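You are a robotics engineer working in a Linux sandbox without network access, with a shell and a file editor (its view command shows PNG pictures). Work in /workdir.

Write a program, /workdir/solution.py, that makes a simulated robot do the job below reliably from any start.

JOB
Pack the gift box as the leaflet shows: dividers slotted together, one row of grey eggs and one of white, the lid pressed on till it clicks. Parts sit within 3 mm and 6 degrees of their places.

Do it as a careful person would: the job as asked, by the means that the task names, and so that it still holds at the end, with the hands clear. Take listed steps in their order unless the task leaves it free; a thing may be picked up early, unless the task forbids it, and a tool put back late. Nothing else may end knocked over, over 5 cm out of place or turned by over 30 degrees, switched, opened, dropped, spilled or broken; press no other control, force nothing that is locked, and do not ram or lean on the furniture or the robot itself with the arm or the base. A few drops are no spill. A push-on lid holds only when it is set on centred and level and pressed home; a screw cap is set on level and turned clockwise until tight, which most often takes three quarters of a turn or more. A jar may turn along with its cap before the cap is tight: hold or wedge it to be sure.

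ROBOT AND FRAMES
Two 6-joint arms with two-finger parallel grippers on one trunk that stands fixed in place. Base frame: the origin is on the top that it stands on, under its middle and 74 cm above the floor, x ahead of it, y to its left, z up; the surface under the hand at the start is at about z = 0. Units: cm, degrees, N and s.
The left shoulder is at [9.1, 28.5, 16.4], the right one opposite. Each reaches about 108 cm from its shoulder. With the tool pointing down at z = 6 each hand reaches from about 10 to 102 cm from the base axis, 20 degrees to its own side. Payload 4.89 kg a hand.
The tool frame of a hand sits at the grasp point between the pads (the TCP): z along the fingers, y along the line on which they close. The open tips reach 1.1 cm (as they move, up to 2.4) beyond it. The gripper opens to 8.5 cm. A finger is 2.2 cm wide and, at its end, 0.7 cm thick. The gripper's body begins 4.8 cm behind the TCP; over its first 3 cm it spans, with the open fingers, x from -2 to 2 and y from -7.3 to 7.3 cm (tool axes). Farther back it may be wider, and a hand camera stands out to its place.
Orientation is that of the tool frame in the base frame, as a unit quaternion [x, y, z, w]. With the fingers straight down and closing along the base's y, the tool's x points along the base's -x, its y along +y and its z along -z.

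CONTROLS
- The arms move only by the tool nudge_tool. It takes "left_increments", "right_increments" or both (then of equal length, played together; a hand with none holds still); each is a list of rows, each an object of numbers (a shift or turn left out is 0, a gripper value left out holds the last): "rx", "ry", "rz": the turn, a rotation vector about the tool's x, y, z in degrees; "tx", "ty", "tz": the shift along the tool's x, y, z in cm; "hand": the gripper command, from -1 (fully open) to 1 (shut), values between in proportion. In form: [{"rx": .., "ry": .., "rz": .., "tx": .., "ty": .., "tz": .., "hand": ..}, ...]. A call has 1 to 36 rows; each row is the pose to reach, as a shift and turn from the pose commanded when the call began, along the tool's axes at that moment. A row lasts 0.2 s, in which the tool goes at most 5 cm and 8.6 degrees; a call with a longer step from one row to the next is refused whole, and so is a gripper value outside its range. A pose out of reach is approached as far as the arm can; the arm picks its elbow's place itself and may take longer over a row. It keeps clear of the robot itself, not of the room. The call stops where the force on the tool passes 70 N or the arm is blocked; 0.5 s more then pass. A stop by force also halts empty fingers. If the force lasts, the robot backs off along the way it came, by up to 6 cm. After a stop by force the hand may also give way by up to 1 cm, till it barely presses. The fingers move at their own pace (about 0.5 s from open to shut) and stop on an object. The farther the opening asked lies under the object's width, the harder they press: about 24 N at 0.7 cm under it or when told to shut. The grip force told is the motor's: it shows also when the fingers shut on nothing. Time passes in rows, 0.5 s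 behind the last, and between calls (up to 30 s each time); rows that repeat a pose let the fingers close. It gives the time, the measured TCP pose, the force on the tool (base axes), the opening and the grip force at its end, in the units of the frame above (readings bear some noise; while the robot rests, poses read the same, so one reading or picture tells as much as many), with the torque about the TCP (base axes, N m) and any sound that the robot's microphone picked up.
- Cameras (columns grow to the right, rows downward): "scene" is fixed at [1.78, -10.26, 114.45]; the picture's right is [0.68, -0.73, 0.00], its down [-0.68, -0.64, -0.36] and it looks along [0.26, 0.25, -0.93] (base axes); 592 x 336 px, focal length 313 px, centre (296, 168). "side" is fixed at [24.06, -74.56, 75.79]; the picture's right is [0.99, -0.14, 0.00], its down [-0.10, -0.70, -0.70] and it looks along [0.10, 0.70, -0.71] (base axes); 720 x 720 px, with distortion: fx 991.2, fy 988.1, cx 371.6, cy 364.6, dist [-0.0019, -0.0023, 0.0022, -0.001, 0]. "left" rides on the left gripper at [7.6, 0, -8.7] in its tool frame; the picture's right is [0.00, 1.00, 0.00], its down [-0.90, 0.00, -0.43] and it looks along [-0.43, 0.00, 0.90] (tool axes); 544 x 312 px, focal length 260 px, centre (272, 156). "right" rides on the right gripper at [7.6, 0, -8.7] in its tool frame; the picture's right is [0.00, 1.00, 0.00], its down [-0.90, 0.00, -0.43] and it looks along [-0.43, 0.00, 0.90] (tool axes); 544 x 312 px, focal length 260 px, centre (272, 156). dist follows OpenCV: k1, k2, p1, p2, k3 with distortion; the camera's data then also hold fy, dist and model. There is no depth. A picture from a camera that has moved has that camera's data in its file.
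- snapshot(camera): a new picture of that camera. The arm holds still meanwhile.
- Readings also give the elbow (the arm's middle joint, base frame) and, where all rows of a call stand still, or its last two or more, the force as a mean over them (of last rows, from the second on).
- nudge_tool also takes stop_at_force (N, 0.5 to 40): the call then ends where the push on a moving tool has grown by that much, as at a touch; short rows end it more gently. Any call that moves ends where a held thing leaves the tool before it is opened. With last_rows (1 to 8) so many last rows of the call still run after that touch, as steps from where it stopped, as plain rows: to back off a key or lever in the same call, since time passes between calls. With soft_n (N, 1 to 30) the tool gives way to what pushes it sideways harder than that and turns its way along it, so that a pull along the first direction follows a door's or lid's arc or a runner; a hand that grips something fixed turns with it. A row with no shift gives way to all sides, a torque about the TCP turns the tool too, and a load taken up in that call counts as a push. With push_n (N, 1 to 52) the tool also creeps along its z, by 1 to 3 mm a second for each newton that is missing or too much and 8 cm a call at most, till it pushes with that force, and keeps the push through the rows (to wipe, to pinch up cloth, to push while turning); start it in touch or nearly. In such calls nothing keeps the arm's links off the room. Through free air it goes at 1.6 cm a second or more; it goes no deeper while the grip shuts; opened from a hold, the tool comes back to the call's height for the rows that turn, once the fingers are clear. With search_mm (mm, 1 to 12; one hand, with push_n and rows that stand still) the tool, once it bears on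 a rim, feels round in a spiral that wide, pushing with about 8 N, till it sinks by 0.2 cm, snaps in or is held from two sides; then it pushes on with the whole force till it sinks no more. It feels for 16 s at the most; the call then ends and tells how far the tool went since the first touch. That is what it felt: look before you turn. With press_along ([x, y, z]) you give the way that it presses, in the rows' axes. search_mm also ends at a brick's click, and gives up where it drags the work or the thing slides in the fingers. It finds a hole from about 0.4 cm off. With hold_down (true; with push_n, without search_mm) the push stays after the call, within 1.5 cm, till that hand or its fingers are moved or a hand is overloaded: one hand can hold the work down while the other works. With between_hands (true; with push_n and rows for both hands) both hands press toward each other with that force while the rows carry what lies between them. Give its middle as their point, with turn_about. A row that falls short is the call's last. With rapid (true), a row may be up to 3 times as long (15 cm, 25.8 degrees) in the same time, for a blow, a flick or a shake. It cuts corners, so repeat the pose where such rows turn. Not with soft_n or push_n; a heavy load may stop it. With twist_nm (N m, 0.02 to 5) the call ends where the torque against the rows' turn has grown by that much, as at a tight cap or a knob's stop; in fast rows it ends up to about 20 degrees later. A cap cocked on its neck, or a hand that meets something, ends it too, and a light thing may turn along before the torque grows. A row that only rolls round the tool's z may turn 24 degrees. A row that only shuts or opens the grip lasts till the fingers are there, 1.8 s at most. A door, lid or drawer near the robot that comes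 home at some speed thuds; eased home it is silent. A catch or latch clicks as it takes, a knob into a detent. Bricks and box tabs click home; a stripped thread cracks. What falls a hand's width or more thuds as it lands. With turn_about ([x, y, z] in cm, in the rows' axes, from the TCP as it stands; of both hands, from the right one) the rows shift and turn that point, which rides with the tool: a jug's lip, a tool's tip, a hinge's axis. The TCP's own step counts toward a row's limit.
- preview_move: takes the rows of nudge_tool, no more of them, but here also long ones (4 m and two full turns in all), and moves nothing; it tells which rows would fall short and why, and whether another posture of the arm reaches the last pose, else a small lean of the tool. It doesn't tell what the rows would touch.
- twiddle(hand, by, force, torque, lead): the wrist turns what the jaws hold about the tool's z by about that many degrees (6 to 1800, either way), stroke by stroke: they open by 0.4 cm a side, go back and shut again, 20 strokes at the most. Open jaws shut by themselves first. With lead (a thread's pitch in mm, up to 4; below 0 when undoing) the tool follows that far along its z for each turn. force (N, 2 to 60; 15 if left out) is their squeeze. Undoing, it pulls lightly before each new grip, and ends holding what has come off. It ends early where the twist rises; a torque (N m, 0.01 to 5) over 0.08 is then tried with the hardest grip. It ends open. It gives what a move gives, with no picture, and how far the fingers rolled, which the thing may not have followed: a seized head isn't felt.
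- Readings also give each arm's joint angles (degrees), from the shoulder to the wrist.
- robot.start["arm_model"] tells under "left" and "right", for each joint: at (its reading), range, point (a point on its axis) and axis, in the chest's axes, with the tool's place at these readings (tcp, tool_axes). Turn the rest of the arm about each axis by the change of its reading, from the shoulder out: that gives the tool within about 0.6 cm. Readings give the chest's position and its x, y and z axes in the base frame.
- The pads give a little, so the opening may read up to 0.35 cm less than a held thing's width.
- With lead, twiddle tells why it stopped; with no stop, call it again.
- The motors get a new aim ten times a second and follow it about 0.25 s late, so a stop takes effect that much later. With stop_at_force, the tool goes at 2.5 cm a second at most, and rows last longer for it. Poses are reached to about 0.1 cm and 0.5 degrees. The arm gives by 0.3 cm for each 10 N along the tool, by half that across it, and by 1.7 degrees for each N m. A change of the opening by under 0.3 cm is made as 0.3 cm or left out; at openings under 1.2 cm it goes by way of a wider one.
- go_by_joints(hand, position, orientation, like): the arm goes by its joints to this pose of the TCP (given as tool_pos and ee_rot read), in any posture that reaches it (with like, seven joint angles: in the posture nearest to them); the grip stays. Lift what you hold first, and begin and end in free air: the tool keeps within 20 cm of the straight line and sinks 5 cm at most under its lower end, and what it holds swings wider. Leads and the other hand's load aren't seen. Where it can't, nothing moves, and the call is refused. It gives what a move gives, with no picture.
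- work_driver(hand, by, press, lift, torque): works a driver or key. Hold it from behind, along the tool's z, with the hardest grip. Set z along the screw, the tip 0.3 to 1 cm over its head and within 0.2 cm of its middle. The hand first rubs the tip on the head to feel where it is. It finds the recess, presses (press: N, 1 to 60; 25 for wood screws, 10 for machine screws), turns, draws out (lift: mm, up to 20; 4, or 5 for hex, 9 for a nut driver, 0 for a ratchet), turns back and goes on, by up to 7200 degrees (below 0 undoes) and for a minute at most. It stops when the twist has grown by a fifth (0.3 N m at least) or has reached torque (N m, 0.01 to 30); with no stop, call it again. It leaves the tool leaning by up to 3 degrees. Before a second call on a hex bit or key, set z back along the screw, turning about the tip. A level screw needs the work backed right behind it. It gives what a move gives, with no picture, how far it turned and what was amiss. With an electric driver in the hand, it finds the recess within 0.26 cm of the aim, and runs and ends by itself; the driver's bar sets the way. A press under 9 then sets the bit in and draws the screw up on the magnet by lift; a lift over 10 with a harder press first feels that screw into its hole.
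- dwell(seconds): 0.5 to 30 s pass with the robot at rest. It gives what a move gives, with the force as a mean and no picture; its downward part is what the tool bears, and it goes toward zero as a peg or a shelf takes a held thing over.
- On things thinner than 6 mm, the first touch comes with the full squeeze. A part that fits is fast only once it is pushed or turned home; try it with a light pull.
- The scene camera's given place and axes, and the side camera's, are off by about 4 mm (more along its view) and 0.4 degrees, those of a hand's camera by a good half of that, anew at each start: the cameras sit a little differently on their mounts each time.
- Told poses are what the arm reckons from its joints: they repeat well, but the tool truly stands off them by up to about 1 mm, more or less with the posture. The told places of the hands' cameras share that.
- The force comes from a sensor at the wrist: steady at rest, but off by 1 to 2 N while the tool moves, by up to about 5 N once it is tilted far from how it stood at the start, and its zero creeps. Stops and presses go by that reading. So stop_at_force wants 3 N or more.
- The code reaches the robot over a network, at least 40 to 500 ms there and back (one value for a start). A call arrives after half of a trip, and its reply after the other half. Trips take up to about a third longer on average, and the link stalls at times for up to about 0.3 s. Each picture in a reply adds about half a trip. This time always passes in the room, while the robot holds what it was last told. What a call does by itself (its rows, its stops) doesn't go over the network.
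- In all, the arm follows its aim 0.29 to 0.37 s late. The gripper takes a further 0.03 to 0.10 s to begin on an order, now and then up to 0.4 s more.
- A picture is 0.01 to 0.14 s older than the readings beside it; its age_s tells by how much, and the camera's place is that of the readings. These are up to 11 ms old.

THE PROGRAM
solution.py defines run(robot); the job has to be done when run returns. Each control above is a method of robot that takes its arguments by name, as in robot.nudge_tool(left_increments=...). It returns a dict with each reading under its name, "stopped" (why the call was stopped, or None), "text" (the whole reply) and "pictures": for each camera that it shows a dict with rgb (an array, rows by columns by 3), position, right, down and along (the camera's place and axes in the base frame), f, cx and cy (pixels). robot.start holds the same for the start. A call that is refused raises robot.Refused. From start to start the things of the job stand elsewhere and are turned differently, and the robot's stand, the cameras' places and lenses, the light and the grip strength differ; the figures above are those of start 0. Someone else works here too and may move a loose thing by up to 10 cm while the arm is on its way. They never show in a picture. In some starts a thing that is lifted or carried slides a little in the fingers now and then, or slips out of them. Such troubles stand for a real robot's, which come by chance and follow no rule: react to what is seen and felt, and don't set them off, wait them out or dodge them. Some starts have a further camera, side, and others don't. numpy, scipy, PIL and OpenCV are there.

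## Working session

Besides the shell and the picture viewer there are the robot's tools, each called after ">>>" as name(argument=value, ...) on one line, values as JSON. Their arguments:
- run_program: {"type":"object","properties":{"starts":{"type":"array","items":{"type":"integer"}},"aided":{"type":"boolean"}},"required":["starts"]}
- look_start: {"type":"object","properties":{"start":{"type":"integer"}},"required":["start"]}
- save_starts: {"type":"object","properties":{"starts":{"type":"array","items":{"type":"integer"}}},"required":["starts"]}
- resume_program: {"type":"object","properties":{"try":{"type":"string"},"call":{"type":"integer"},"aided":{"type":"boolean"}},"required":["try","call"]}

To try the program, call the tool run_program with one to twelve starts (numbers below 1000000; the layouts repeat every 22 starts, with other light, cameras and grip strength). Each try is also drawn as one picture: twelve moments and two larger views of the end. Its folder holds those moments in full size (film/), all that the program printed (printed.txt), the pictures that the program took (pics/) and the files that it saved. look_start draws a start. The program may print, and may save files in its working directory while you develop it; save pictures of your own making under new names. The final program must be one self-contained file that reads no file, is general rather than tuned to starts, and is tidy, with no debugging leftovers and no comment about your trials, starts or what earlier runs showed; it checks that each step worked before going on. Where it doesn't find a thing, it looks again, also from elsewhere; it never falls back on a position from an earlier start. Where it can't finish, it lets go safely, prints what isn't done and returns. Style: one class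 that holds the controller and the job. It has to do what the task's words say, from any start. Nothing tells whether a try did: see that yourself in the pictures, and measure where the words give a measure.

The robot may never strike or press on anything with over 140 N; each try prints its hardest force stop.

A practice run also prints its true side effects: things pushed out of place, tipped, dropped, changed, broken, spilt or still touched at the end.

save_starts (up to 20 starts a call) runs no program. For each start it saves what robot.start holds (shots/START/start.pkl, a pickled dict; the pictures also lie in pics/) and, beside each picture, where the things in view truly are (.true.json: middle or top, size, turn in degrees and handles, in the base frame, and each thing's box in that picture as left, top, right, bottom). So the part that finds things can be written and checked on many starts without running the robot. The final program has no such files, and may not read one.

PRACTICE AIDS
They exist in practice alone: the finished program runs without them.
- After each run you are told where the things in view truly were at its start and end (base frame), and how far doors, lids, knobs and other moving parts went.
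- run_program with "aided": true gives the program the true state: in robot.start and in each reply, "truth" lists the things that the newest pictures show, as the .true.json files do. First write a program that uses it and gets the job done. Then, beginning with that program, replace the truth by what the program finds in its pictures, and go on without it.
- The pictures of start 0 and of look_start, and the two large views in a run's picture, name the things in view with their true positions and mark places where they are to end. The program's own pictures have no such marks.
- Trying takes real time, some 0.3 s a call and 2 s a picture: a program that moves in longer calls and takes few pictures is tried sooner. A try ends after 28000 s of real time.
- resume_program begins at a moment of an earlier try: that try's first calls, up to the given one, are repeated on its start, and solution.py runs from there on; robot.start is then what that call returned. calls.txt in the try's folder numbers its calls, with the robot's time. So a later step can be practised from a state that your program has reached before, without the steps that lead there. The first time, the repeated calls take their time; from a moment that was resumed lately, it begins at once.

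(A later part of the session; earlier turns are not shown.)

```bash
cd /workdir && ls && ls runs && ls runs/010_start0 && cat runs/010_start0/log.txt | cut -c1-220 | head -300
```

```text
dev
pics
runs
shots
solution.py
src
src_v1
start0
003_start0
004_start2
005_start2
006_start2
007_start0
007_start1
007_start17
007_start7
008_start0
009_start1
009_start11
009_start17
009_start3
009_start4
009_start5
009_start7
009_start8
010_start0
calls.txt
film
film.png
fits.pkl
log.txt
pics
printed.txt
shots.pkl
solution.py
  25.7 c16 p6     fill/survey box n7 OK 0.64 [30.5 0.3 0.0 103.1 0.0 0.0] err [0.20 -0.16 0.00 0.12] tilt 0
  56.0 c27 p10     survey/calibrate box n4 OK 0.55 [30.4 0.1 0.0 103.2 0.0 0.0] err [0.02 -0.01 0.00 0.20] tilt 0
  56.0 c27 p10 calibrate left [30.45 0.13 0.00 103.07 0.00 0.00] err [0.02 -0.05 0.00 0.07] tilt 0 [-7.51 0.11 8.81 89.90 0.34 154.74] cpu 1
  91.3 c39 p14     survey/calibrate box n4 OK 0.49 [30.3 0.2 0.0 103.1 0.0 0.0] err [0.12 0.05 0.00 0.15] tilt 0
  91.3 c39 p14 calibrate right [30.45 0.14 0.00 103.05 0.00 0.00] err [0.03 -0.05 0.00 0.05] tilt 0 [-7.64 -0.02 8.64 90.00 -0.01 154.57] cpu 1
  91.3 c39 p14     survey/take_stock long n7 OK 0.81 [49.3 -24.7 1.9 91.3 3.2 -0.1] err [0.32 -0.42 -0.55 -1.67] tilt 0
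  91.3 c39 p14     survey/take_stock short n7 OK 0.66 [44.9 -25.0 2.4 -86.4 2.9 -12.0] err [-0.19 0.17 -0.02 0.65] tilt 0
  91.3 c39 p14     survey/take_stock short n7 OK 0.61 [41.5 -25.3 1.2 92.7 1.2 -52.7] err [0.08 -0.96 -1.16 -0.29] tilt 0
  91.3 c39 p14     survey/take_stock lid n7 OK 0.88 [15.4 -26.8 -0.1 -16.8 0.1 -0.7] err [0.24 0.05 -0.08 0.22] tilt 0
  91.3 c39 p14 take_stock 
        long [49.3 -24.7 1.9 91.3 3.2 -0.0] err [0.32 -0.42 -0.55 -1.67] tilt 0
        short [44.9 -25.0 2.4 -86.4 2.9 -12.0] err [-0.19 0.17 -0.02 0.65] tilt 0
        short [41.5 -25.3 1.2 92.7 0.0 127.3] err [0.08 -0.96 -1.16 -0.29] tilt 0
        grey [45.5 26.6 2.4 20.8 0.0 0.0] err [0.01 0.01 0.14 -0.24] tilt 0
        grey [34.9 40.0 2.4 -90.3 0.0 0.0] err [0.07 -0.00 0.17 1.70] tilt 0
        grey [8.0 26.4 2.3 -17.8 0.0 0.0] err [0.17 -0.14 0.09 1.21] tilt 0
        white [44.9 5.4 2.4 54.5 0.0 0.0] err [0.10 -0.13 0.11 -1.53] tilt 0
        white [16.9 16.0 2.3 25.2 0.0 0.0] err [0.03 -0.05 0.07 0.25] tilt 0
        white [21.5 45.3 2.3 49.1 0.0 0.0] err [0.08 -0.12 0.01 -2.91] tilt 0
        lid [15.4 -26.8 -0.1 -16.8 0.0 -0.0] err [0.24 0.05 -0.08 0.22] tilt 0 cpu 6
  91.3 c39 p14 survey [54.4 -0.3 0.0 1.1 0.0 0.0] cpu 11
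  91.3 c39 p14 seated long False cpu 0
 117.6 c46 p17     fill/study box n3 OK 0.93 [30.4 0.0 0.0 103.5 0.0 0.0] err [-0.08 0.02 0.00 0.46] tilt 0
 117.6 c46 p17     study/take_stock long n3 OK 0.74 [48.9 -25.0 2.5 -87.2 -0.2 0.2] err [-0.03 0.04 0.13 -0.16] tilt 0
 117.6 c46 p17     study/take_stock short n3 OK 0.81 [40.7 -25.5 2.6 -86.7 -0.7 -0.4] err [0.10 0.17 0.23 0.32] tilt 0
 117.6 c46 p17     study/take_stock short n3 OK 0.78 [44.8 -25.3 2.8 -87.1 -0.3 -1.9] err [0.11 0.05 0.41 -0.06] tilt 0
 117.6 c46 p17     study/take_stock lid n3 NO 0.08 [49.5 -25.1 -3.1 -87.3 -1.0 7.3] err [32.31 11.68 -3.14 -70.28] tilt 0
 117.6 c46 p17 take_stock 
        long [48.9 -25.0 2.5 -87.2 0.0 0.0] err [-0.03 0.04 0.13 -0.16] tilt 0
        short [40.7 -25.5 2.6 -86.7 0.0 -0.0] err [0.10 0.17 0.23 0.32] tilt 0
        short [44.8 -25.3 2.8 -87.1 0.0 -0.0] err [0.11 0.05 0.41 -0.06] tilt 0
        grey [45.5 26.6 2.4 20.8 0.0 0.0] err [0.01 0.01 0.14 -0.24] tilt 0
        grey [34.9 40.0 2.4 -90.3 0.0 0.0] err [0.07 -0.00 0.17 1.70] tilt 0
        grey [8.0 26.4 2.3 -17.8 0.0 0.0] err [0.17 -0.14 0.09 1.21] tilt 0
        white [44.9 5.4 2.4 54.5 0.0 0.0] err [0.10 -0.13 0.11 -1.53] tilt 0
        white [21.5 45.3 2.3 49.1 0.0 0.0] err [0.08 -0.12 0.01 -2.91] tilt 0
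        lid [15.4 -26.8 -0.1 -16.8 0.0 -0.0] err [0.24 0.05 -0.08 0.22] tilt 0 cpu 2
 117.6 c46 p17 choose long right grip [-1.9 0.0 2.4 0.0 0.0 0.0] play 2.0 cost -8.3 direct True cpu 0
 131.5 c50 p18     fill/approach long n1 OK 0.66 [49.0 -25.1 2.5 -87.0 -0.1 -1.1] err [0.08 0.05 0.11 0.02] tilt 0
 135.6 c52 p19     fill/grasp long n1 OK 0.59 [49.0 -25.1 2.5 -87.1 -0.0 -0.9] err [0.13 0.05 0.07 -0.10] tilt 0
 140.6 c55 p20     fill/grasp long n1 OK 0.58 [48.9 -25.1 2.5 -87.1 0.2 -0.4] err [0.10 0.04 0.10 -0.10] tilt 0
 142.5 c56 p20 grasp opening 0.27 [1.85 0.00 -2.28 -0.00 0.45 0.00] cpu 0
 152.6 c61 p22     align/measure box n1 OK 1.00 [30.5 0.2 0.0 103.1 0.0 0.0] err [0.05 -0.07 0.00 0.06] tilt 0
 152.6 c61 p22     align/measure box n1 OK 1.00 [30.4 0.1 0.0 103.1 0.0 0.0] err [0.04 -0.03 0.00 0.11] tilt 0
 152.6 c61 p22     align/measure long n2 OK 0.94 [30.4 0.0 9.7 -76.3 0.0 1.1] err [-0.01 0.02 -0.05 0.71] tilt 0
 156.7 c64 p24     align/measure box n1 OK 0.96 [30.5 0.2 0.0 103.2 0.0 0.0] err [0.07 -0.08 0.00 0.23] tilt 0
 156.7 c64 p24     align/measure box n1 OK 0.94 [30.4 0.1 0.0 103.0 0.0 0.0] err [-0.00 -0.03 0.00 -0.03] tilt 0
 156.7 c64 p24     align/measure long n2 OK 0.88 [30.4 0.2 5.4 -76.6 -0.5 0.2] err [0.02 0.11 -0.05 0.42] tilt 2
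 168.4 c69 p24     stop ['lower'] right {'stop_at_force': 6} [30.11 1.97 4.19 -77.66 0.05 -1.22]  
 170.0 c70 p24     stop ['lower'] right {'stop_at_force': 12} [30.13 1.98 4.19 -77.66 0.05 -1.22]  
 170.0 c70 p24 lower True off [-0.07 0.06 -0.06 -0.39 -0.32 0.35] cpu 0
 190.3 c78 p26     fill/seated box n2 OK 0.91 [30.4 0.3 0.0 102.9 0.0 0.0] err [-0.01 -0.02 0.00 -0.14] tilt 0
 190.3 c78 p26     fill/seated long n2 OK 0.80 [30.6 0.4 2.0 -77.1 -0.1 10.4] err [-0.07 0.27 0.18 -0.13] tilt 0
 190.3 c78 p26 seated long True cpu 1
 190.3 c78 p26 fill ======== long (0, 0) True cpu 17
 190.3 c78 p26 seated short False cpu 0
 208.7 c85 p29     fill/study box n3 OK 0.97 [30.2 0.2 0.0 102.9 0.0 0.0] err [-0.01 0.21 0.00 -0.12] tilt 0
 208.7 c85 p29     study/take_stock short n3 OK 0.75 [44.6 -25.1 2.0 93.1 -0.3 23.7] err [0.07 0.07 -0.40 0.09] tilt 0
 208.7 c85 p29     study/take_stock short n3 OK 0.80 [40.4 -25.4 2.7 -87.3 0.3 -6.0] err [-0.02 -0.12 0.27 -0.31] tilt 0
 208.7 c85 p29     study/take_stock lid n3 NO 0.14 [32.2 2.4 -2.4 -80.0 -10.0 14.8] err [7.70 32.92 -2.44 -63.04] tilt 0
 208.7 c85 p29 take_stock 
        short [44.6 -25.1 2.0 93.1 0.0 23.7] err [0.07 0.07 -0.40 0.09] tilt 0
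        short [40.4 -25.4 2.7 -87.3 0.0 -0.0] err [-0.02 -0.12 0.27 -0.31] tilt 0
        grey [8.0 26.4 2.3 -17.8 0.0 0.0] err [0.17 -0.14 0.09 1.21] tilt 0
        white [21.5 45.3 2.3 49.1 0.0 0.0] err [0.08 -0.12 0.01 -2.91] tilt 0
        lid [15.4 -26.8 -0.1 -16.8 0.0 -0.0] err [0.24 0.05 -0.08 0.22] tilt 0 cpu 2
 208.7 c85 p29 choose short right grip [2.3 0.0 2.4 0.0 0.0 0.0] play 2.0 cost -8.3 direct True cpu 0
 221.7 c89 p30     fill/approach short n1 OK 0.77 [40.6 -25.2 2.7 -87.8 -0.1 -1.2] err [-0.19 0.09 0.25 -0.81] tilt 0
 225.7 c91 p31     fill/grasp short n1 OK 0.86 [40.5 -25.8 2.7 -86.8 -0.1 -0.5] err [0.42 -0.01 0.27 0.24] tilt 0
 231.0 c94 p32     fill/grasp short n1 OK 0.69 [40.5 -26.0 2.7 -86.8 0.1 1.0] err [0.58 -0.01 0.27 0.17] tilt 0
 232.8 c95 p32 grasp opening 0.27 [-2.13 0.00 -2.29 -0.00 -0.09 0.00] cpu 0
 250.4 c101 p34     align/measure box n1 OK 0.96 [30.5 0.3 0.0 102.8 0.0 0.0] err [-0.05 -0.09 0.00 -0.23] tilt 0
 250.4 c101 p34     align/measure box n1 OK 0.91 [30.1 1.4 0.0 102.6 0.0 0.0] err [1.18 0.05 0.00 -0.41] tilt 0
 250.4 c101 p34     align/measure short n2 OK 0.70 [31.3 -2.7 10.6 -166.7 -0.8 0.6] err [0.17 0.08 0.98 0.30] tilt 0
 255.1 c104 p36     align/measure box n1 OK 0.82 [30.5 0.3 0.0 102.9 0.0 0.0] err [0.00 -0.06 0.00 -0.06] tilt 0
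 255.1 c104 p36     align/measure box n1 OK 0.91 [30.5 0.2 0.0 103.0 0.0 0.0] err [-0.10 -0.03 0.00 0.04] tilt 0
 255.1 c104 p36     align/measure short n2 OK 0.88 [31.3 -2.7 4.6 -167.1 1.0 -3.2] err [0.06 0.01 -0.07 -0.08] tilt 2
 258.3 c107 p38     align/measure box n1 OK 0.96 [30.5 0.3 0.0 102.9 0.0 0.0] err [-0.01 -0.09 0.00 -0.05] tilt 0
 258.3 c107 p38     align/measure box n1 OK 0.91 [30.5 0.2 0.0 103.1 0.0 0.0] err [-0.14 -0.03 0.00 0.07] tilt 0
 258.3 c107 p38     align/measure short n2 OK 0.85 [31.2 -2.7 5.4 -166.9 -1.3 -0.5] err [0.05 0.01 -0.05 0.07] tilt 2
 265.1 c109 p38     stop ['lower'] right {'stop_at_force': 6} [28.53 -3.23 4.39 -167.69 1.08 2.77]  
 266.7 c110 p38     stop ['lower'] right {'stop_at_force': 12} [28.58 -3.19 4.34 -167.69 0.73 2.85]  
 266.7 c110 p38 lower True off [-0.07 0.00 -0.05 -0.21 -0.32 0.17] cpu 0
 293.4 c119 p40     fill/seated box n2 OK 0.99 [30.5 0.2 0.0 103.2 0.0 0.0] err [-0.08 -0.00 0.00 0.19] tilt 0
 293.4 c119 p40     fill/seated short n2 OK 0.95 [31.3 -2.8 2.0 -167.3 -0.4 1.2] err [0.04 -0.04 0.17 0.69] tilt 2
 293.4 c119 p40 seated short True cpu 0
 293.4 c119 p40 fill ======== short (-3.13, 0) True cpu 5
 293.4 c119 p40 seated short False cpu 0
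 313.5 c126 p43     study/take_stock short n3 OK 0.70 [44.7 -25.2 2.6 -86.7 0.5 0.1] err [-0.01 0.04 0.20 0.27] tilt 0
 313.5 c126 p43     study/take_stock lid n3 OK 0.92 [15.3 -27.1 -0.0 -16.4 -0.6 -1.5] err [0.20 -0.27 -0.05 0.58] tilt 0
 313.5 c126 p43 take_stock 
        short [44.7 -25.2 2.6 -86.7 0.0 0.0] err [-0.01 0.04 0.20 0.27] tilt 0
        grey [8.0 26.4 2.3 -17.8 0.0 0.0] err [0.17 -0.14 0.09 1.21] tilt 0
        white [44.4 5.1 2.4 62.3 0.0 0.0] err [-0.43 0.04 0.17 6.33] tilt 0
        white [21.5 45.3 2.3 49.1 0.0 0.0] err [0.08 -0.12 0.01 -2.91] tilt 0
        lid [15.3 -27.1 -0.0 -16.4 0.0 -0.0] err [0.20 -0.27 -0.05 0.58] tilt 0 cpu 1
 313.5 c126 p43 choose short right grip [2.3 0.0 2.4 0.0 0.0 0.0] play 2.0 cost -8.3 direct True cpu 0
 325.9 c130 p44     fill/approach short n1 OK 0.78 [44.7 -26.0 2.6 -86.6 0.0 1.2] err [0.81 -0.04 0.17 0.42] tilt 0
 325.9 c130 p44 choose short right grip [2.3 0.0 2.4 0.0 0.0 0.0] play 2.0 cost -8.3 direct True cpu 0
 329.4 c133 p45     fill/approach short n1 OK 0.66 [44.8 -26.1 2.5 -87.4 0.1 0.3] err [0.91 0.06 0.08 -0.36] tilt 0
 333.5 c135 p46     fill/grasp short n1 OK 0.77 [44.7 -26.1 2.4 -86.5 0.2 1.5] err [0.92 -0.06 0.05 0.53] tilt 0
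 338.6 c138 p47     fill/grasp short n1 NO 0.47 [44.8 -26.1 2.4 -87.1 0.3 1.3] err [0.91 0.02 -0.01 -0.07] tilt 0
 338.6 c138 p47 SETBACK in ['fill', 'grasp'] the short divider is no longer where it was seen
 363.2 c147 p50     fill/study box n3 OK 0.94 [30.3 0.3 0.0 103.1 0.0 0.0] err [-0.01 0.17 0.00 0.15] tilt 0
 363.2 c147 p50     study/take_stock short n3 OK 0.83 [44.6 -25.2 2.7 93.2 0.3 2.4] err [0.01 0.05 0.26 0.21] tilt 0
 363.2 c147 p50     study/take_stock lid n3 NO 0.19 [34.4 1.2 -3.1 -75.8 -2.1 -4.4] err [10.18 32.39 -3.08 -58.81] tilt 0
 363.2 c147 p50 take_stock 
        short [44.6 -25.2 2.7 93.2 0.0 0.0] err [0.01 0.05 0.26 0.21] tilt 0
        grey [8.0 26.4 2.3 -17.8 0.0 0.0] err [0.17 -0.14 0.09 1.21] tilt 0
        white [21.5 45.3 2.3 49.1 0.0 0.0] err [0.08 -0.12 0.01 -2.91] tilt 0
        lid [15.3 -27.1 -0.0 -16.4 0.0 -0.0] err [0.20 -0.27 -0.05 0.58] tilt 0 cpu 1
 363.2 c147 p50 seated short False cpu 0
 383.6 c154 p53     study/take_stock short n3 OK 0.83 [44.7 -25.2 2.7 93.2 0.3 1.5] err [0.00 0.02 0.27 0.22] tilt 0
 383.6 c154 p53     study/take_stock lid n3 OK 0.96 [15.2 -27.0 -0.1 -16.9 -0.0 -0.6] err [0.10 -0.20 -0.06 0.07] tilt 0
 383.6 c154 p53 take_stock 
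        short [44.7 -25.2 2.7 93.2 0.0 0.0] err [0.00 0.02 0.27 0.22] tilt 0
        grey [8.0 26.4 2.3 -17.8 0.0 0.0] err [0.17 -0.14 0.09 1.21] tilt 0
        white [21.5 45.3 2.3 49.1 0.0 0.0] err [0.08 -0.12 0.01 -2.91] tilt 0
        lid [15.2 -27.0 -0.1 -16.9 0.0 -0.0] err [0.10 -0.20 -0.06 0.07] tilt 0 cpu 1
 383.6 c154 p53 choose short right grip [2.3 0.0 2.4 0.0 0.0 0.0] play 2.0 cost -8.3 direct True cpu 0
 389.4 c157 p54     fill/approach short n1 OK 0.69 [44.7 -25.4 2.7 92.5 -0.2 -0.9] err [-0.21 0.04 0.27 -0.49] tilt 0
 393.4 c159 p55     fill/grasp short n1 OK 0.77 [44.7 -25.5 2.7 92.6 -0.4 -1.8] err [-0.26 0.05 0.27 -0.42] tilt 0
 398.6 c162 p56     fill/grasp short n1 OK 0.78 [44.6 -24.6 2.7 92.6 -0.1 -1.8] err [0.64 0.02 0.29 -0.38] tilt 0
 398.6 c162 p56 SETBACK in ['fill', 'grasp'] the short divider was moved
 421.3 c170 p59     fill/study box n3 OK 0.90 [30.5 0.2 0.0 103.1 0.0 0.0] err [-0.10 0.07 0.00 0.13] tilt 0
 421.3 c170 p59     study/take_stock short n3 OK 0.86 [44.7 -25.3 2.7 93.1 -0.3 2.6] err [-0.07 0.05 0.29 0.15] tilt 0
 421.3 c170 p59     study/take_stock lid n3 OK 0.95 [15.1 -27.0 -0.2 163.2 0.0 0.1] err [0.01 0.16 -0.15 0.19] tilt 0
 421.3 c170 p59 take_stock 
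        short [44.7 -25.3 2.7 93.1 0.0 0.0] err [-0.07 0.05 0.29 0.15] tilt 0
        grey [8.0 26.4 2.3 -17.8 0.0 0.0] err [0.17 -0.14 0.09 1.21] tilt 0
        white [21.5 45.3 2.3 49.1 0.0 0.0] err [0.08 -0.12 0.01 -2.91] tilt 0
        lid [15.1 -27.0 -0.2 163.2 0.0 0.0] err [0.01 0.16 -0.15 0.19] tilt 0 cpu 1
 421.3 c170 p59 seated short False cpu 0
 444.0 c177 p62     study/take_stock short n3 OK 0.87 [44.6 -25.3 2.7 93.2 0.2 2.4] err [-0.08 0.08 0.28 0.24] tilt 0
 444.0 c177 p62     study/take_stock lid n3 OK 0.97 [15.2 -27.0 -0.1 -17.0 0.2 -0.5] err [0.02 -0.21 -0.07 0.04] tilt 0
 444.0 c177 p62 take_stock 
        short [44.6 -25.3 2.7 93.2 0.0 0.0] err [-0.08 0.08 0.28 0.24] tilt 0
        grey [8.0 26.4 2.3 -17.8 0.0 0.0] err [0.17 -0.14 0.09 1.21] tilt 0
        white [21.5 45.3 2.3 49.1 0.0 0.0] err [0.08 -0.12 0.01 -2.91] tilt 0
        lid [15.2 -27.0 -0.1 -17.0 0.0 -0.0] err [0.02 -0.21 -0.07 0.04] tilt 0 cpu 1
 444.0 c177 p62 choose short left grip [2.3 0.0 2.4 0.0 0.0 0.0] play 2.0 cost -7.1 direct True cpu 0
 461.1 c182 p63     fill/approach short n1 OK 0.81 [44.6 -25.4 2.7 92.8 -0.2 -1.1] err [-0.15 0.08 0.28 -0.19] tilt 0
 465.2 c184 p64     fill/grasp short n1 OK 0.64 [44.7 -25.1 2.7 93.2 -0.2 -0.9] err [0.11 0.01 0.26 0.20] tilt 0
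 470.5 c187 p65     fill/grasp short n1 OK 0.79 [44.6 -24.9 2.6 93.1 -0.2 -1.1] err [0.34 0.03 0.18 0.08] tilt 0
 472.4 c188 p65 grasp opening 0.27 [-2.09 0.00 -2.37 -0.00 -0.06 -0.00] cpu 0
 485.7 c194 p67     align/measure box n1 OK 0.99 [30.5 0.3 0.0 103.2 0.0 0.0] err [0.02 0.01 0.00 0.16] tilt 0
 485.7 c194 p67     align/measure box n1 OK 0.88 [30.7 -1.0 0.0 103.2 0.0 0.0] err [-1.35 0.06 0.00 0.25] tilt 0
 485.7 c194 p67     align/measure short n2 OK 0.62 [29.4 3.2 10.6 13.0 -0.4 1.8] err [0.06 0.06 0.99 0.03] tilt 0
 490.4 c197 p69     align/measure box n1 OK 0.99 [30.5 0.3 0.0 103.3 0.0 0.0] err [-0.02 0.02 0.00 0.27] tilt 0
 490.4 c197 p69     align/measure box n1 OK 0.94 [30.5 0.2 0.0 103.1 0.0 0.0] err [-0.07 -0.01 0.00 0.15] tilt 0
 490.4 c197 p69     align/measure short n2 OK 0.74 [29.8 3.4 4.7 13.1 0.0 -3.3] err [0.08 0.04 0.10 0.14] tilt 2
 493.4 c200 p71     align/measure box n1 OK 0.90 [30.5 0.3 0.0 103.3 0.0 0.0] err [-0.04 0.03 0.00 0.28] tilt 0
 493.4 c200 p71     align/measure box n1 OK 0.90 [30.5 0.2 0.0 103.1 0.0 0.0] err [-0.06 -0.01 0.00 0.14] tilt 0
 493.4 c200 p71     align/measure short n2 OK 0.78 [29.7 3.2 5.5 13.9 -0.1 -1.9] err [0.03 -0.08 0.20 -0.14] tilt 2
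 500.2 c202 p71     stop ['lower'] left {'stop_at_force': 6} [32.18 3.72 4.39 12.89 0.64 3.53]  
 501.8 c203 p71     stop ['lower'] left {'stop_at_force': 12} [32.19 3.71 4.38 12.89 0.53 3.52]  
 501.8 c203 p71 lower True off [0.10 -0.02 0.22 -0.23 0.06 0.09] cpu 0
 524.7 c212 p73     fill/seated box n2 OK 0.97 [30.5 0.3 0.0 103.3 0.0 0.0] err [-0.01 0.04 0.00 0.30] tilt 0
 524.7 c212 p73     fill/seated short n2 OK 0.84 [29.7 3.4 2.1 13.1 0.0 6.4] err [0.06 0.10 0.25 0.12] tilt 2
 524.7 c212 p73 seated short True cpu 0
 524.7 c212 p73 fill ======== short (3.13, 0) True cpu 13
 524.7 c212 p73 seated grey False cpu 0
 524.7 c212 p73 choose grey right grip [0.8 0.0 1.8 0.0 24.0 0.0] play 2.0 cost -4.1 direct True cpu 1
 541.8 c216 p74     fill/approach grey n1 OK 0.98 [8.0 26.5 2.2 -19.6 0.0 0.0] err [0.10 -0.02 -0.07 -0.61] tilt 0
 546.0 c218 p75     fill/grasp grey n1 OK 0.92 [8.0 26.6 2.2 -18.3 0.0 0.0] err [0.06 -0.02 -0.08 0.67] tilt 0
 551.0 c221 p76     fill/grasp grey n1 OK 0.79 [8.0 26.5 2.3 -18.6 0.0 0.0] err [0.08 -0.04 0.03 0.44] tilt 0
 553.5 c222 p76 grasp opening 4.45 [-0.00 -0.00 -1.94 -0.54 -24.15 0.44] cpu 0
 559.2 c225 p77     align/measure box n1 OK 0.74 [30.5 0.2 0.0 103.3 0.0 0.0] err [-0.10 0.02 0.00 0.30] tilt 0
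 559.2 c225 p77     align/measure grey n1 OK 0.88 [29.2 -6.4 10.5 -77.2 -1.9 0.2] err [0.04 0.02 -0.07 0.75] tilt 1
 562.8 c227 p78     align/measure box n1 OK 0.87 [30.4 0.3 0.0 103.3 0.0 0.0] err [0.02 0.07 0.00 0.29] tilt 0
 562.8 c227 p78     align/measure grey n1 OK 0.85 [29.4 -6.5 6.3 -77.5 1.0 -0.2] err [-0.01 -0.01 -0.06 -0.48] tilt 2
 567.4 c229 p78 lower True off [0.01 -0.02 1.40 0.11 0.02 -0.09] cpu 0
 582.9 c236 p80     fill/seated box n2 OK 0.91 [30.5 0.3 0.0 103.4 0.0 0.0] err [0.00 -0.01 0.00 0.35] tilt 0
 582.9 c236 p80     fill/seated grey n2 OK 0.73 [29.3 -6.5 3.6 -65.5 0.0 -0.1] err [0.07 0.02 0.94 8.48] tilt 0
 582.9 c236 p80 seated grey False cpu 1
 582.9 c236 p80 choose grey right grip [0.0 0.0 1.9 0.0 0.0 0.0] play 2.0 cost -8.3 direct True cpu 1
 595.9 c240 p81     fill/approach grey n1 OK 0.94 [29.3 -6.3 3.2 -75.9 0.0 -0.1] err [-0.11 0.02 0.47 -1.95] tilt 0
 600.0 c242 p82     fill/grasp grey n1 OK 0.96 [29.3 -6.4 2.9 -74.0 0.0 -0.1] err [-0.01 0.03 0.20 0.05] tilt 0
 605.2 c245 p83     fill/grasp grey n1 OK 0.88 [29.3 -6.4 2.7 -74.0 0.0 -0.1] err [0.02 -0.01 0.04 -0.04] tilt 0
 613.4 c247 p83 SETBACK in ['fill', 'grasp'] the right hand did not get hold of the grey egg
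 628.4 c254 p86     fill/study box n3 OK 0.96 [30.2 0.4 0.0 105.1 0.0 0.0] err [0.05 -0.02 0.00 0.08] tilt 0
 628.4 c254 p86     study/take_stock lid n3 NO 0.09 [25.9 1.5 -3.7 -69.0 -24.2 -19.5] err [1.95 30.17 -3.66 -52.03] tilt 0
 628.4 c254 p86 take_stock 
        grey [29.3 -6.4 2.7 -74.3 0.0 0.0] err [0.00 0.01 0.03 -2.33] tilt 0
        white [44.6 5.3 2.3 57.8 0.0 0.0] err [-0.13 -0.00 0.08 1.76] tilt 0
        white [17.1 15.6 2.6 23.1 0.0 0.0] err [-0.01 -0.43 0.32 -1.90] tilt 0
        white [21.5 45.3 2.3 49.1 0.0 0.0] err [0.08 -0.12 0.01 -2.91] tilt 0 cpu 1
 646.4 c260 p88     fill/seated box n2 OK 0.94 [30.2 0.3 0.0 105.1 0.0 0.0] err [0.01 -0.04 0.00 0.07] tilt 0
 646.4 c260 p88     fill/seated grey n2 OK 0.97 [29.3 -6.5 3.0 -72.1 0.0 0.0] err [0.07 0.01 0.29 -0.14] tilt 0
 646.4 c260 p88 seated grey True cpu 1
 646.4 c260 p88 fill ======== grey (-6.26, 2.62) True cpu 7
 646.4 c260 p88 seated grey False cpu 0
 693.9 c278 p95     fill/survey box n7 OK 0.91 [30.2 0.3 0.0 104.7 0.0 0.0] err [-0.00 0.02 0.00 -0.30] tilt 0
 693.9 c278 p95     survey/take_stock lid n7 OK 0.97 [15.3 -26.9 -0.1 -16.6 -0.5 0.1] err [0.13 -0.08 -0.10 0.44] tilt 0
 693.9 c278 p95 take_stock 
        grey [45.4 26.6 2.3 20.3 0.0 0.0] err [-0.08 0.06 0.01 -0.69] tilt 0
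        grey [34.9 40.2 2.6 96.1 0.0 0.0] err [0.13 0.00 0.35 8.14] tilt 0
        white [44.7 5.2 2.4 58.1 0.0 0.0] err [-0.13 -0.13 0.17 2.13] tilt 0
        white [16.8 15.8 2.4 23.0 0.0 0.0] err [-0.13 -0.16 0.13 -2.01] tilt 0
        lid [15.3 -26.9 -0.1 -16.6 0.0 0.0] err [0.13 -0.08 -0.10 0.44] tilt 0 cpu 2
 693.9 c278 p95 survey [54.4 -0.3 0.0 1.1 0.0 0.0] cpu 4
 693.9 c278 p95 choose grey right grip [0.0 0.0 1.9 0.0 0.0 0.0] play 2.0 cost -8.3 direct True cpu 1
 707.7 c282 p96     fill/approach grey n1 OK 0.98 [45.5 26.6 2.1 22.0 0.0 0.0] err [0.00 0.03 -0.19 0.96] tilt 0
 711.8 c284 p97     fill/grasp grey n1 OK 0.98 [45.6 26.6 2.0 20.7 0.0 0.0] err [0.07 0.01 -0.23 -0.30] tilt 0
 717.1 c287 p98     fill/grasp grey n1 OK 0.90 [45.5 26.6 2.1 21.0 0.0 0.0] err [0.03 0.00 -0.11 0.03] tilt 0
 719.5 c288 p98 grasp opening 4.45 [-0.09 -0.00 -1.86 0.75 0.32 0.18] cpu 0
 725.4 c291 p99     align/measure box n1 OK 0.78 [30.3 0.3 0.0 105.0 0.0 0.0] err [0.02 -0.07 0.00 0.03] tilt 0
 725.4 c291 p99     align/measure grey n1 OK 0.91 [26.0 5.8 10.5 105.1 -1.4 -0.0] err [0.07 -0.04 -0.20 0.06] tilt 0
 729.1 c293 p100     align/measure box n1 OK 0.81 [30.2 0.3 0.0 105.1 0.0 0.0] err [0.02 -0.02 0.00 0.07] tilt 0
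 729.1 c293 p100     align/measure grey n1 OK 0.94 [26.1 5.6 6.4 104.6 -1.1 -0.0] err [0.05 0.01 -0.21 -0.44] tilt 1
 733.8 c295 p100 lower True off [0.05 -0.05 1.18 0.06 0.02 -0.02] cpu 0
 749.1 c302 p102     fill/seated box n2 OK 0.98 [30.3 0.4 0.0 105.0 0.0 0.0] err [0.07 -0.12 0.00 -0.04] tilt 0
 749.1 c302 p102     fill/seated grey n2 OK 0.81 [26.1 5.5 3.7 97.3 0.0 -0.0] err [-0.05 0.07 0.97 -5.72] tilt 0
 749.1 c302 p102 seated grey False cpu 0
 749.1 c302 p102 choose grey right grip [0.0 0.0 1.9 0.0 0.0 0.0] play 2.0 cost -8.3 direct True cpu 1
 756.1 c305 p103     fill/approach grey n1 OK 0.90 [26.2 5.4 3.1 104.3 0.0 -0.0] err [-0.20 0.02 0.44 1.31] tilt 0
 760.3 c307 p104     fill/grasp grey n1 OK 0.83 [26.2 5.5 2.9 103.3 0.0 -0.0] err [-0.11 0.01 0.18 0.33] tilt 0
 765.4 c310 p105     fill/grasp grey n1 OK 0.82 [26.2 5.5 2.7 104.7 0.0 -0.0] err [-0.11 -0.00 0.02 1.66] tilt 0
 773.6 c312 p105 SETBACK in ['fill', 'grasp'] the right hand did not get hold of the grey egg
 794.5 c320 p108     fill/study box n3 OK 0.87 [30.3 0.3 0.0 103.9 0.0 0.0] err [-0.04 -0.08 0.00 -0.08] tilt 0
 794.5 c320 p108     study/take_stock lid n3 NO 0.11 [33.0 2.6 -1.3 -85.2 -0.5 0.3] err [8.41 33.35 -1.33 -68.19] tilt 0
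 794.5 c320 p108 take_stock 
        grey [26.2 5.5 2.6 -78.2 0.0 0.0] err [0.15 -0.04 -0.15 -0.22] tilt 0
        white [16.8 15.8 2.4 25.1 0.0 0.0] err [-0.16 -0.11 0.15 0.08] tilt 0
        white [44.5 5.4 2.4 53.3 0.0 0.0] err [-0.14 0.20 0.17 -2.73] tilt 0
        lid [15.3 -26.9 -0.1 -16.6 0.0 0.0] err [0.13 -0.08 -0.10 0.44] tilt 0 cpu 1
 810.0 c325 p110     fill/seated box n2 OK 1.00 [30.3 0.3 0.0 104.0 0.0 0.0] err [-0.02 -0.06 0.00 0.02] tilt 0
 810.0 c325 p110     fill/seated grey n2 OK 0.94 [26.2 5.6 2.8 -76.5 0.0 0.0] err [0.10 0.02 0.14 1.46] tilt 0
 810.0 c325 p110 seated grey True cpu 0
 810.0 c325 p110 fill ======== grey (6.26, 2.62) True cpu 10
 810.0 c325 p110 seated grey False cpu 0
 860.0 c343 p117     fill/survey box n7 OK 0.95 [30.3 0.2 0.0 103.8 0.0 0.0] err [-0.12 -0.03 0.00 -0.21] tilt 0
 860.0 c343 p117     survey/take_stock lid n7 NO 0.19 [33.4 1.2 -2.9 -75.2 -7.9 -13.7] err [9.19 32.10 -2.91 -58.19] tilt 0
 860.0 c343 p117 take_stock 
        grey [34.6 40.1 2.5 85.8 0.0 0.0] err [-0.02 0.29 0.23 -2.24] tilt 0
        white [44.8 5.3 2.4 55.2 0.0 0.0] err [0.00 -0.11 0.13 -0.80] tilt 0
        white [16.9 16.0 2.4 26.2 0.0 0.0] err [-0.04 0.03 0.10 1.18] tilt 0
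        white [21.5 45.3 2.3 49.9 0.0 0.0] err [0.01 -0.08 0.08 -2.15] tilt 0
        lid [15.3 -26.9 -0.1 -16.6 0.0 0.0] err [0.13 -0.08 -0.10 0.44] tilt 0 cpu 3
 860.0 c343 p117 survey [54.3 0.1 0.0 -1.0 0.0 0.0] cpu 5
 860.0 c343 p117 choose grey right grip [0.0 0.0 1.9 0.0 0.0 0.0] play 2.0 cost -8.3 direct True cpu 1
 874.9 c347 p118     fill/approach grey n1 OK 0.98 [34.9 40.1 2.2 90.4 0.0 0.0] err [-0.01 0.02 -0.01 2.42] tilt 0
 878.9 c349 p119     fill/grasp grey n1 OK 0.92 [34.9 40.1 2.2 89.9 0.0 0.0] err [0.02 0.03 -0.06 1.95] tilt 0
 883.9 c352 p120     fill/grasp grey n1 OK 0.91 [34.9 40.2 2.2 90.1 0.0 0.0] err [0.07 0.03 -0.07 2.06] tilt 0
 886.3 c353 p120 grasp opening 4.45 [-0.02 -0.00 -1.98 0.06 0.24 -0.08] cpu 0
 892.3 c356 p121     align/measure box n1 OK 0.68 [30.2 0.3 0.0 104.0 0.0 0.0] err [-0.01 0.00 0.00 -0.01] tilt 0
 892.3 c356 p121     align/measure grey n1 OK 0.94 [27.6 -0.3 10.3 102.7 -2.6 -0.2] err [0.09 -0.01 -0.17 0.65] tilt 0
 895.9 c358 p122     align/measure box n1 OK 0.98 [30.2 0.3 0.0 103.9 0.0 0.0] err [-0.03 -0.01 0.00 -0.11] tilt 0
 895.9 c358 p122     align/measure grey n1 OK 0.91 [27.7 -0.4 6.4 104.7 -4.3 -0.2] err [0.14 -0.02 -0.25 0.67] tilt 3
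 900.4 c360 p122 lower True off [0.02 0.04 1.01 -0.12 -0.16 0.20] cpu 0
 915.8 c367 p124     fill/seated box n2 OK 1.00 [30.2 0.3 0.0 104.0 0.0 0.0] err [-0.02 -0.03 0.00 0.04] tilt 0
 915.8 c367 p124     fill/seated grey n2 OK 0.92 [27.7 -0.7 2.8 105.7 -0.2 0.2] err [0.04 -0.04 0.11 -0.34] tilt 0
 915.8 c367 p124 seated grey False cpu 0
 915.8 c367 p124 choose grey right grip [0.0 0.0 1.9 0.0 0.0 0.0] play 2.0 cost -8.3 direct True cpu 1
 922.8 c370 p125     fill/approach grey n1 OK 0.92 [27.7 -0.7 2.9 105.6 -0.2 0.2] err [-0.04 -0.01 0.20 -0.41] tilt 0
 926.8 c372 p126     fill/grasp grey n1 OK 0.85 [27.7 -0.7 2.8 105.6 -0.2 0.2] err [-0.05 -0.01 0.14 -0.36] tilt 0
 931.9 c375 p127     fill/grasp grey n1 OK 0.72 [27.7 -0.7 2.7 106.2 -0.2 0.2] err [-0.00 -0.03 0.04 0.19] tilt 0
 939.7 c377 p127 SETBACK in ['fill', 'grasp'] the right hand did not get hold of the grey egg
 960.9 c385 p130     fill/study box n3 OK 0.91 [30.2 0.3 0.0 104.3 0.0 0.0] err [0.02 -0.01 0.00 0.25] tilt 0
 960.9 c385 p130     study/take_stock lid n3 NO 0.15 [33.5 1.4 -2.5 -76.1 14.7 -13.8] err [9.23 32.27 -2.51 -59.14] tilt 0
 960.9 c385 p130 take_stock 
        grey [27.8 -0.7 2.9 -75.4 0.0 0.0] err [0.06 0.13 0.20 -1.36] tilt 0
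        white [16.8 15.8 2.3 24.0 0.0 0.0] err [-0.19 -0.09 0.08 -1.00] tilt 0
        white [44.9 5.5 2.0 58.7 0.0 0.0] err [0.19 -0.10 -0.24 2.68] tilt 0 cpu 1
 976.7 c390 p132     fill/seated box n2 OK 1.00 [30.2 0.3 0.0 104.3 0.0 0.0] err [0.01 -0.01 0.00 0.27] tilt 0
 976.7 c390 p132     fill/seated grey n2 OK 0.90 [27.7 -0.6 2.8 -73.8 0.0 0.0] err [-0.05 0.04 0.13 0.21] tilt 0
 976.7 c390 p132 seated grey False cpu 0
 976.7 c390 p132 choose grey right grip [0.0 0.0 1.9 0.0 0.0 0.0] play 2.0 cost -8.3 direct True cpu 1
 989.6 c394 p133     fill/approach grey n1 OK 0.94 [27.7 -0.6 2.8 -76.6 0.0 0.0] err [-0.10 0.06 0.07 -2.65] tilt 0
 993.6 c396 p134     fill/grasp grey n1 OK 0.96 [27.7 -0.6 2.7 -75.7 0.0 0.0] err [-0.11 0.06 0.05 -1.65] tilt 0
 998.6 c399 p135     fill/grasp grey n1 OK 0.93 [27.7 -0.6 2.7 -74.8 0.0 0.0] err [-0.13 0.05 -0.03 -0.78] tilt 0
1006.8 c401 p135 SETBACK in ['fill', 'grasp'] the right hand did not get hold of the grey egg
1021.6 c408 p138     fill/study box n3 OK 0.91 [30.2 0.3 0.0 104.2 0.0 0.0] err [-0.01 0.03 0.00 0.21] tilt 0
1021.6 c408 p138     study/take_stock lid n3 NO 0.16 [33.9 0.4 -2.1 -67.3 15.8 26.9] err [9.95 31.44 -2.11 -50.30] tilt 0
1021.6 c408 p138 take_stock 
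        grey [27.7 -0.6 2.8 -72.5 0.0 0.0] err [-0.06 -0.00 0.08 1.52] tilt 0
        white [16.8 15.8 2.3 22.8 0.0 0.0] err [-0.12 -0.12 0.02 -2.19] tilt 0
        white [44.9 5.5 2.0 58.7 0.0 0.0] err [0.19 -0.10 -0.24 2.68] tilt 0 cpu 1
1039.6 c414 p140     fill/seated box n2 OK 1.00 [30.2 0.3 0.0 104.2 0.0 0.0] err [-0.00 0.01 0.00 0.23] tilt 0
1039.6 c414 p140     fill/seated grey n2 OK 0.89 [27.7 -0.7 2.8 -73.9 0.0 0.0] err [-0.05 0.01 0.13 0.14] tilt 0
1039.6 c414 p140 seated grey False cpu 0
1039.6 c414 p140 choose grey left grip [0.0 0.0 1.9 0.0 0.0 0.0] play 2.0 cost -7.1 direct True cpu 1
1057.8 c419 p141     fill/approach grey n1 OK 1.00 [27.7 -0.6 2.8 -73.7 0.0 0.0] err [-0.12 0.06 0.11 0.34] tilt 0
1061.8 c421 p142     fill/grasp grey n1 OK 0.98 [27.7 -0.6 2.7 -74.3 0.0 0.0] err [-0.10 0.04 -0.00 -0.32] tilt 0
1067.0 c424 p143     fill/grasp grey n1 OK 0.94 [27.7 -0.6 2.6 -74.6 0.0 0.0] err [-0.10 0.05 -0.06 -0.59] tilt 0
1074.8 c426 p143 SETBACK in ['fill', 'grasp'] the left hand did not get hold of the grey egg
1090.6 c433 p146     fill/study box n3 OK 0.89 [30.2 0.3 0.0 104.5 0.0 0.0] err [0.02 -0.01 0.00 0.47] tilt 0
1090.6 c433 p146     study/take_stock lid n3 NO 0.15 [34.2 1.1 -3.6 -73.0 5.6 23.8] err [10.05 32.27 -3.61 -55.96] tilt 0
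1090.6 c433 p146 take_stock 
        grey [27.8 -0.5 2.5 -71.4 0.0 0.0] err [-0.08 0.10 -0.21 2.55] tilt 0
        white [16.8 15.8 2.4 23.5 0.0 0.0] err [-0.21 -0.17 0.10 -1.53] tilt 0
        white [44.9 5.5 2.0 58.7 0.0 0.0] err [0.19 -0.10 -0.24 2.68] tilt 0 cpu 1
1109.8 c439 p148     fill/seated box n2 OK 1.00 [30.2 0.3 0.0 104.5 0.0 0.0] err [-0.01 -0.03 0.00 0.48] tilt 0
1109.8 c439 p148     fill/seated grey n2 OK 0.94 [27.8 -0.7 2.7 -73.6 0.0 0.0] err [0.07 0.03 -0.02 0.40] tilt 0
1109.8 c439 p148 seated grey False cpu 0
1109.8 c439 p148 choose grey left grip [0.0 0.0 1.9 180.0 0.0 0.0] play 2.0 cost -8.3 direct True cpu 1
1116.8 c442 p149     fill/approach grey n1 OK 0.92 [27.7 -0.6 2.8 -74.0 0.0 0.0] err [0.05 0.02 0.11 -0.05] tilt 0
1120.8 c444 p150     fill/grasp grey n1 OK 0.98 [27.7 -0.7 2.7 -73.7 0.0 0.0] err [0.06 -0.00 0.03 0.26] tilt 0
1125.9 c447 p151     fill/grasp grey n1 OK 0.88 [27.7 -0.6 2.7 -73.0 0.0 0.0] err [-0.00 0.02 -0.05 0.98] tilt 0
1133.6 c449 p151 SETBACK in ['fill', 'grasp'] the left hand did not get hold of the grey egg
```

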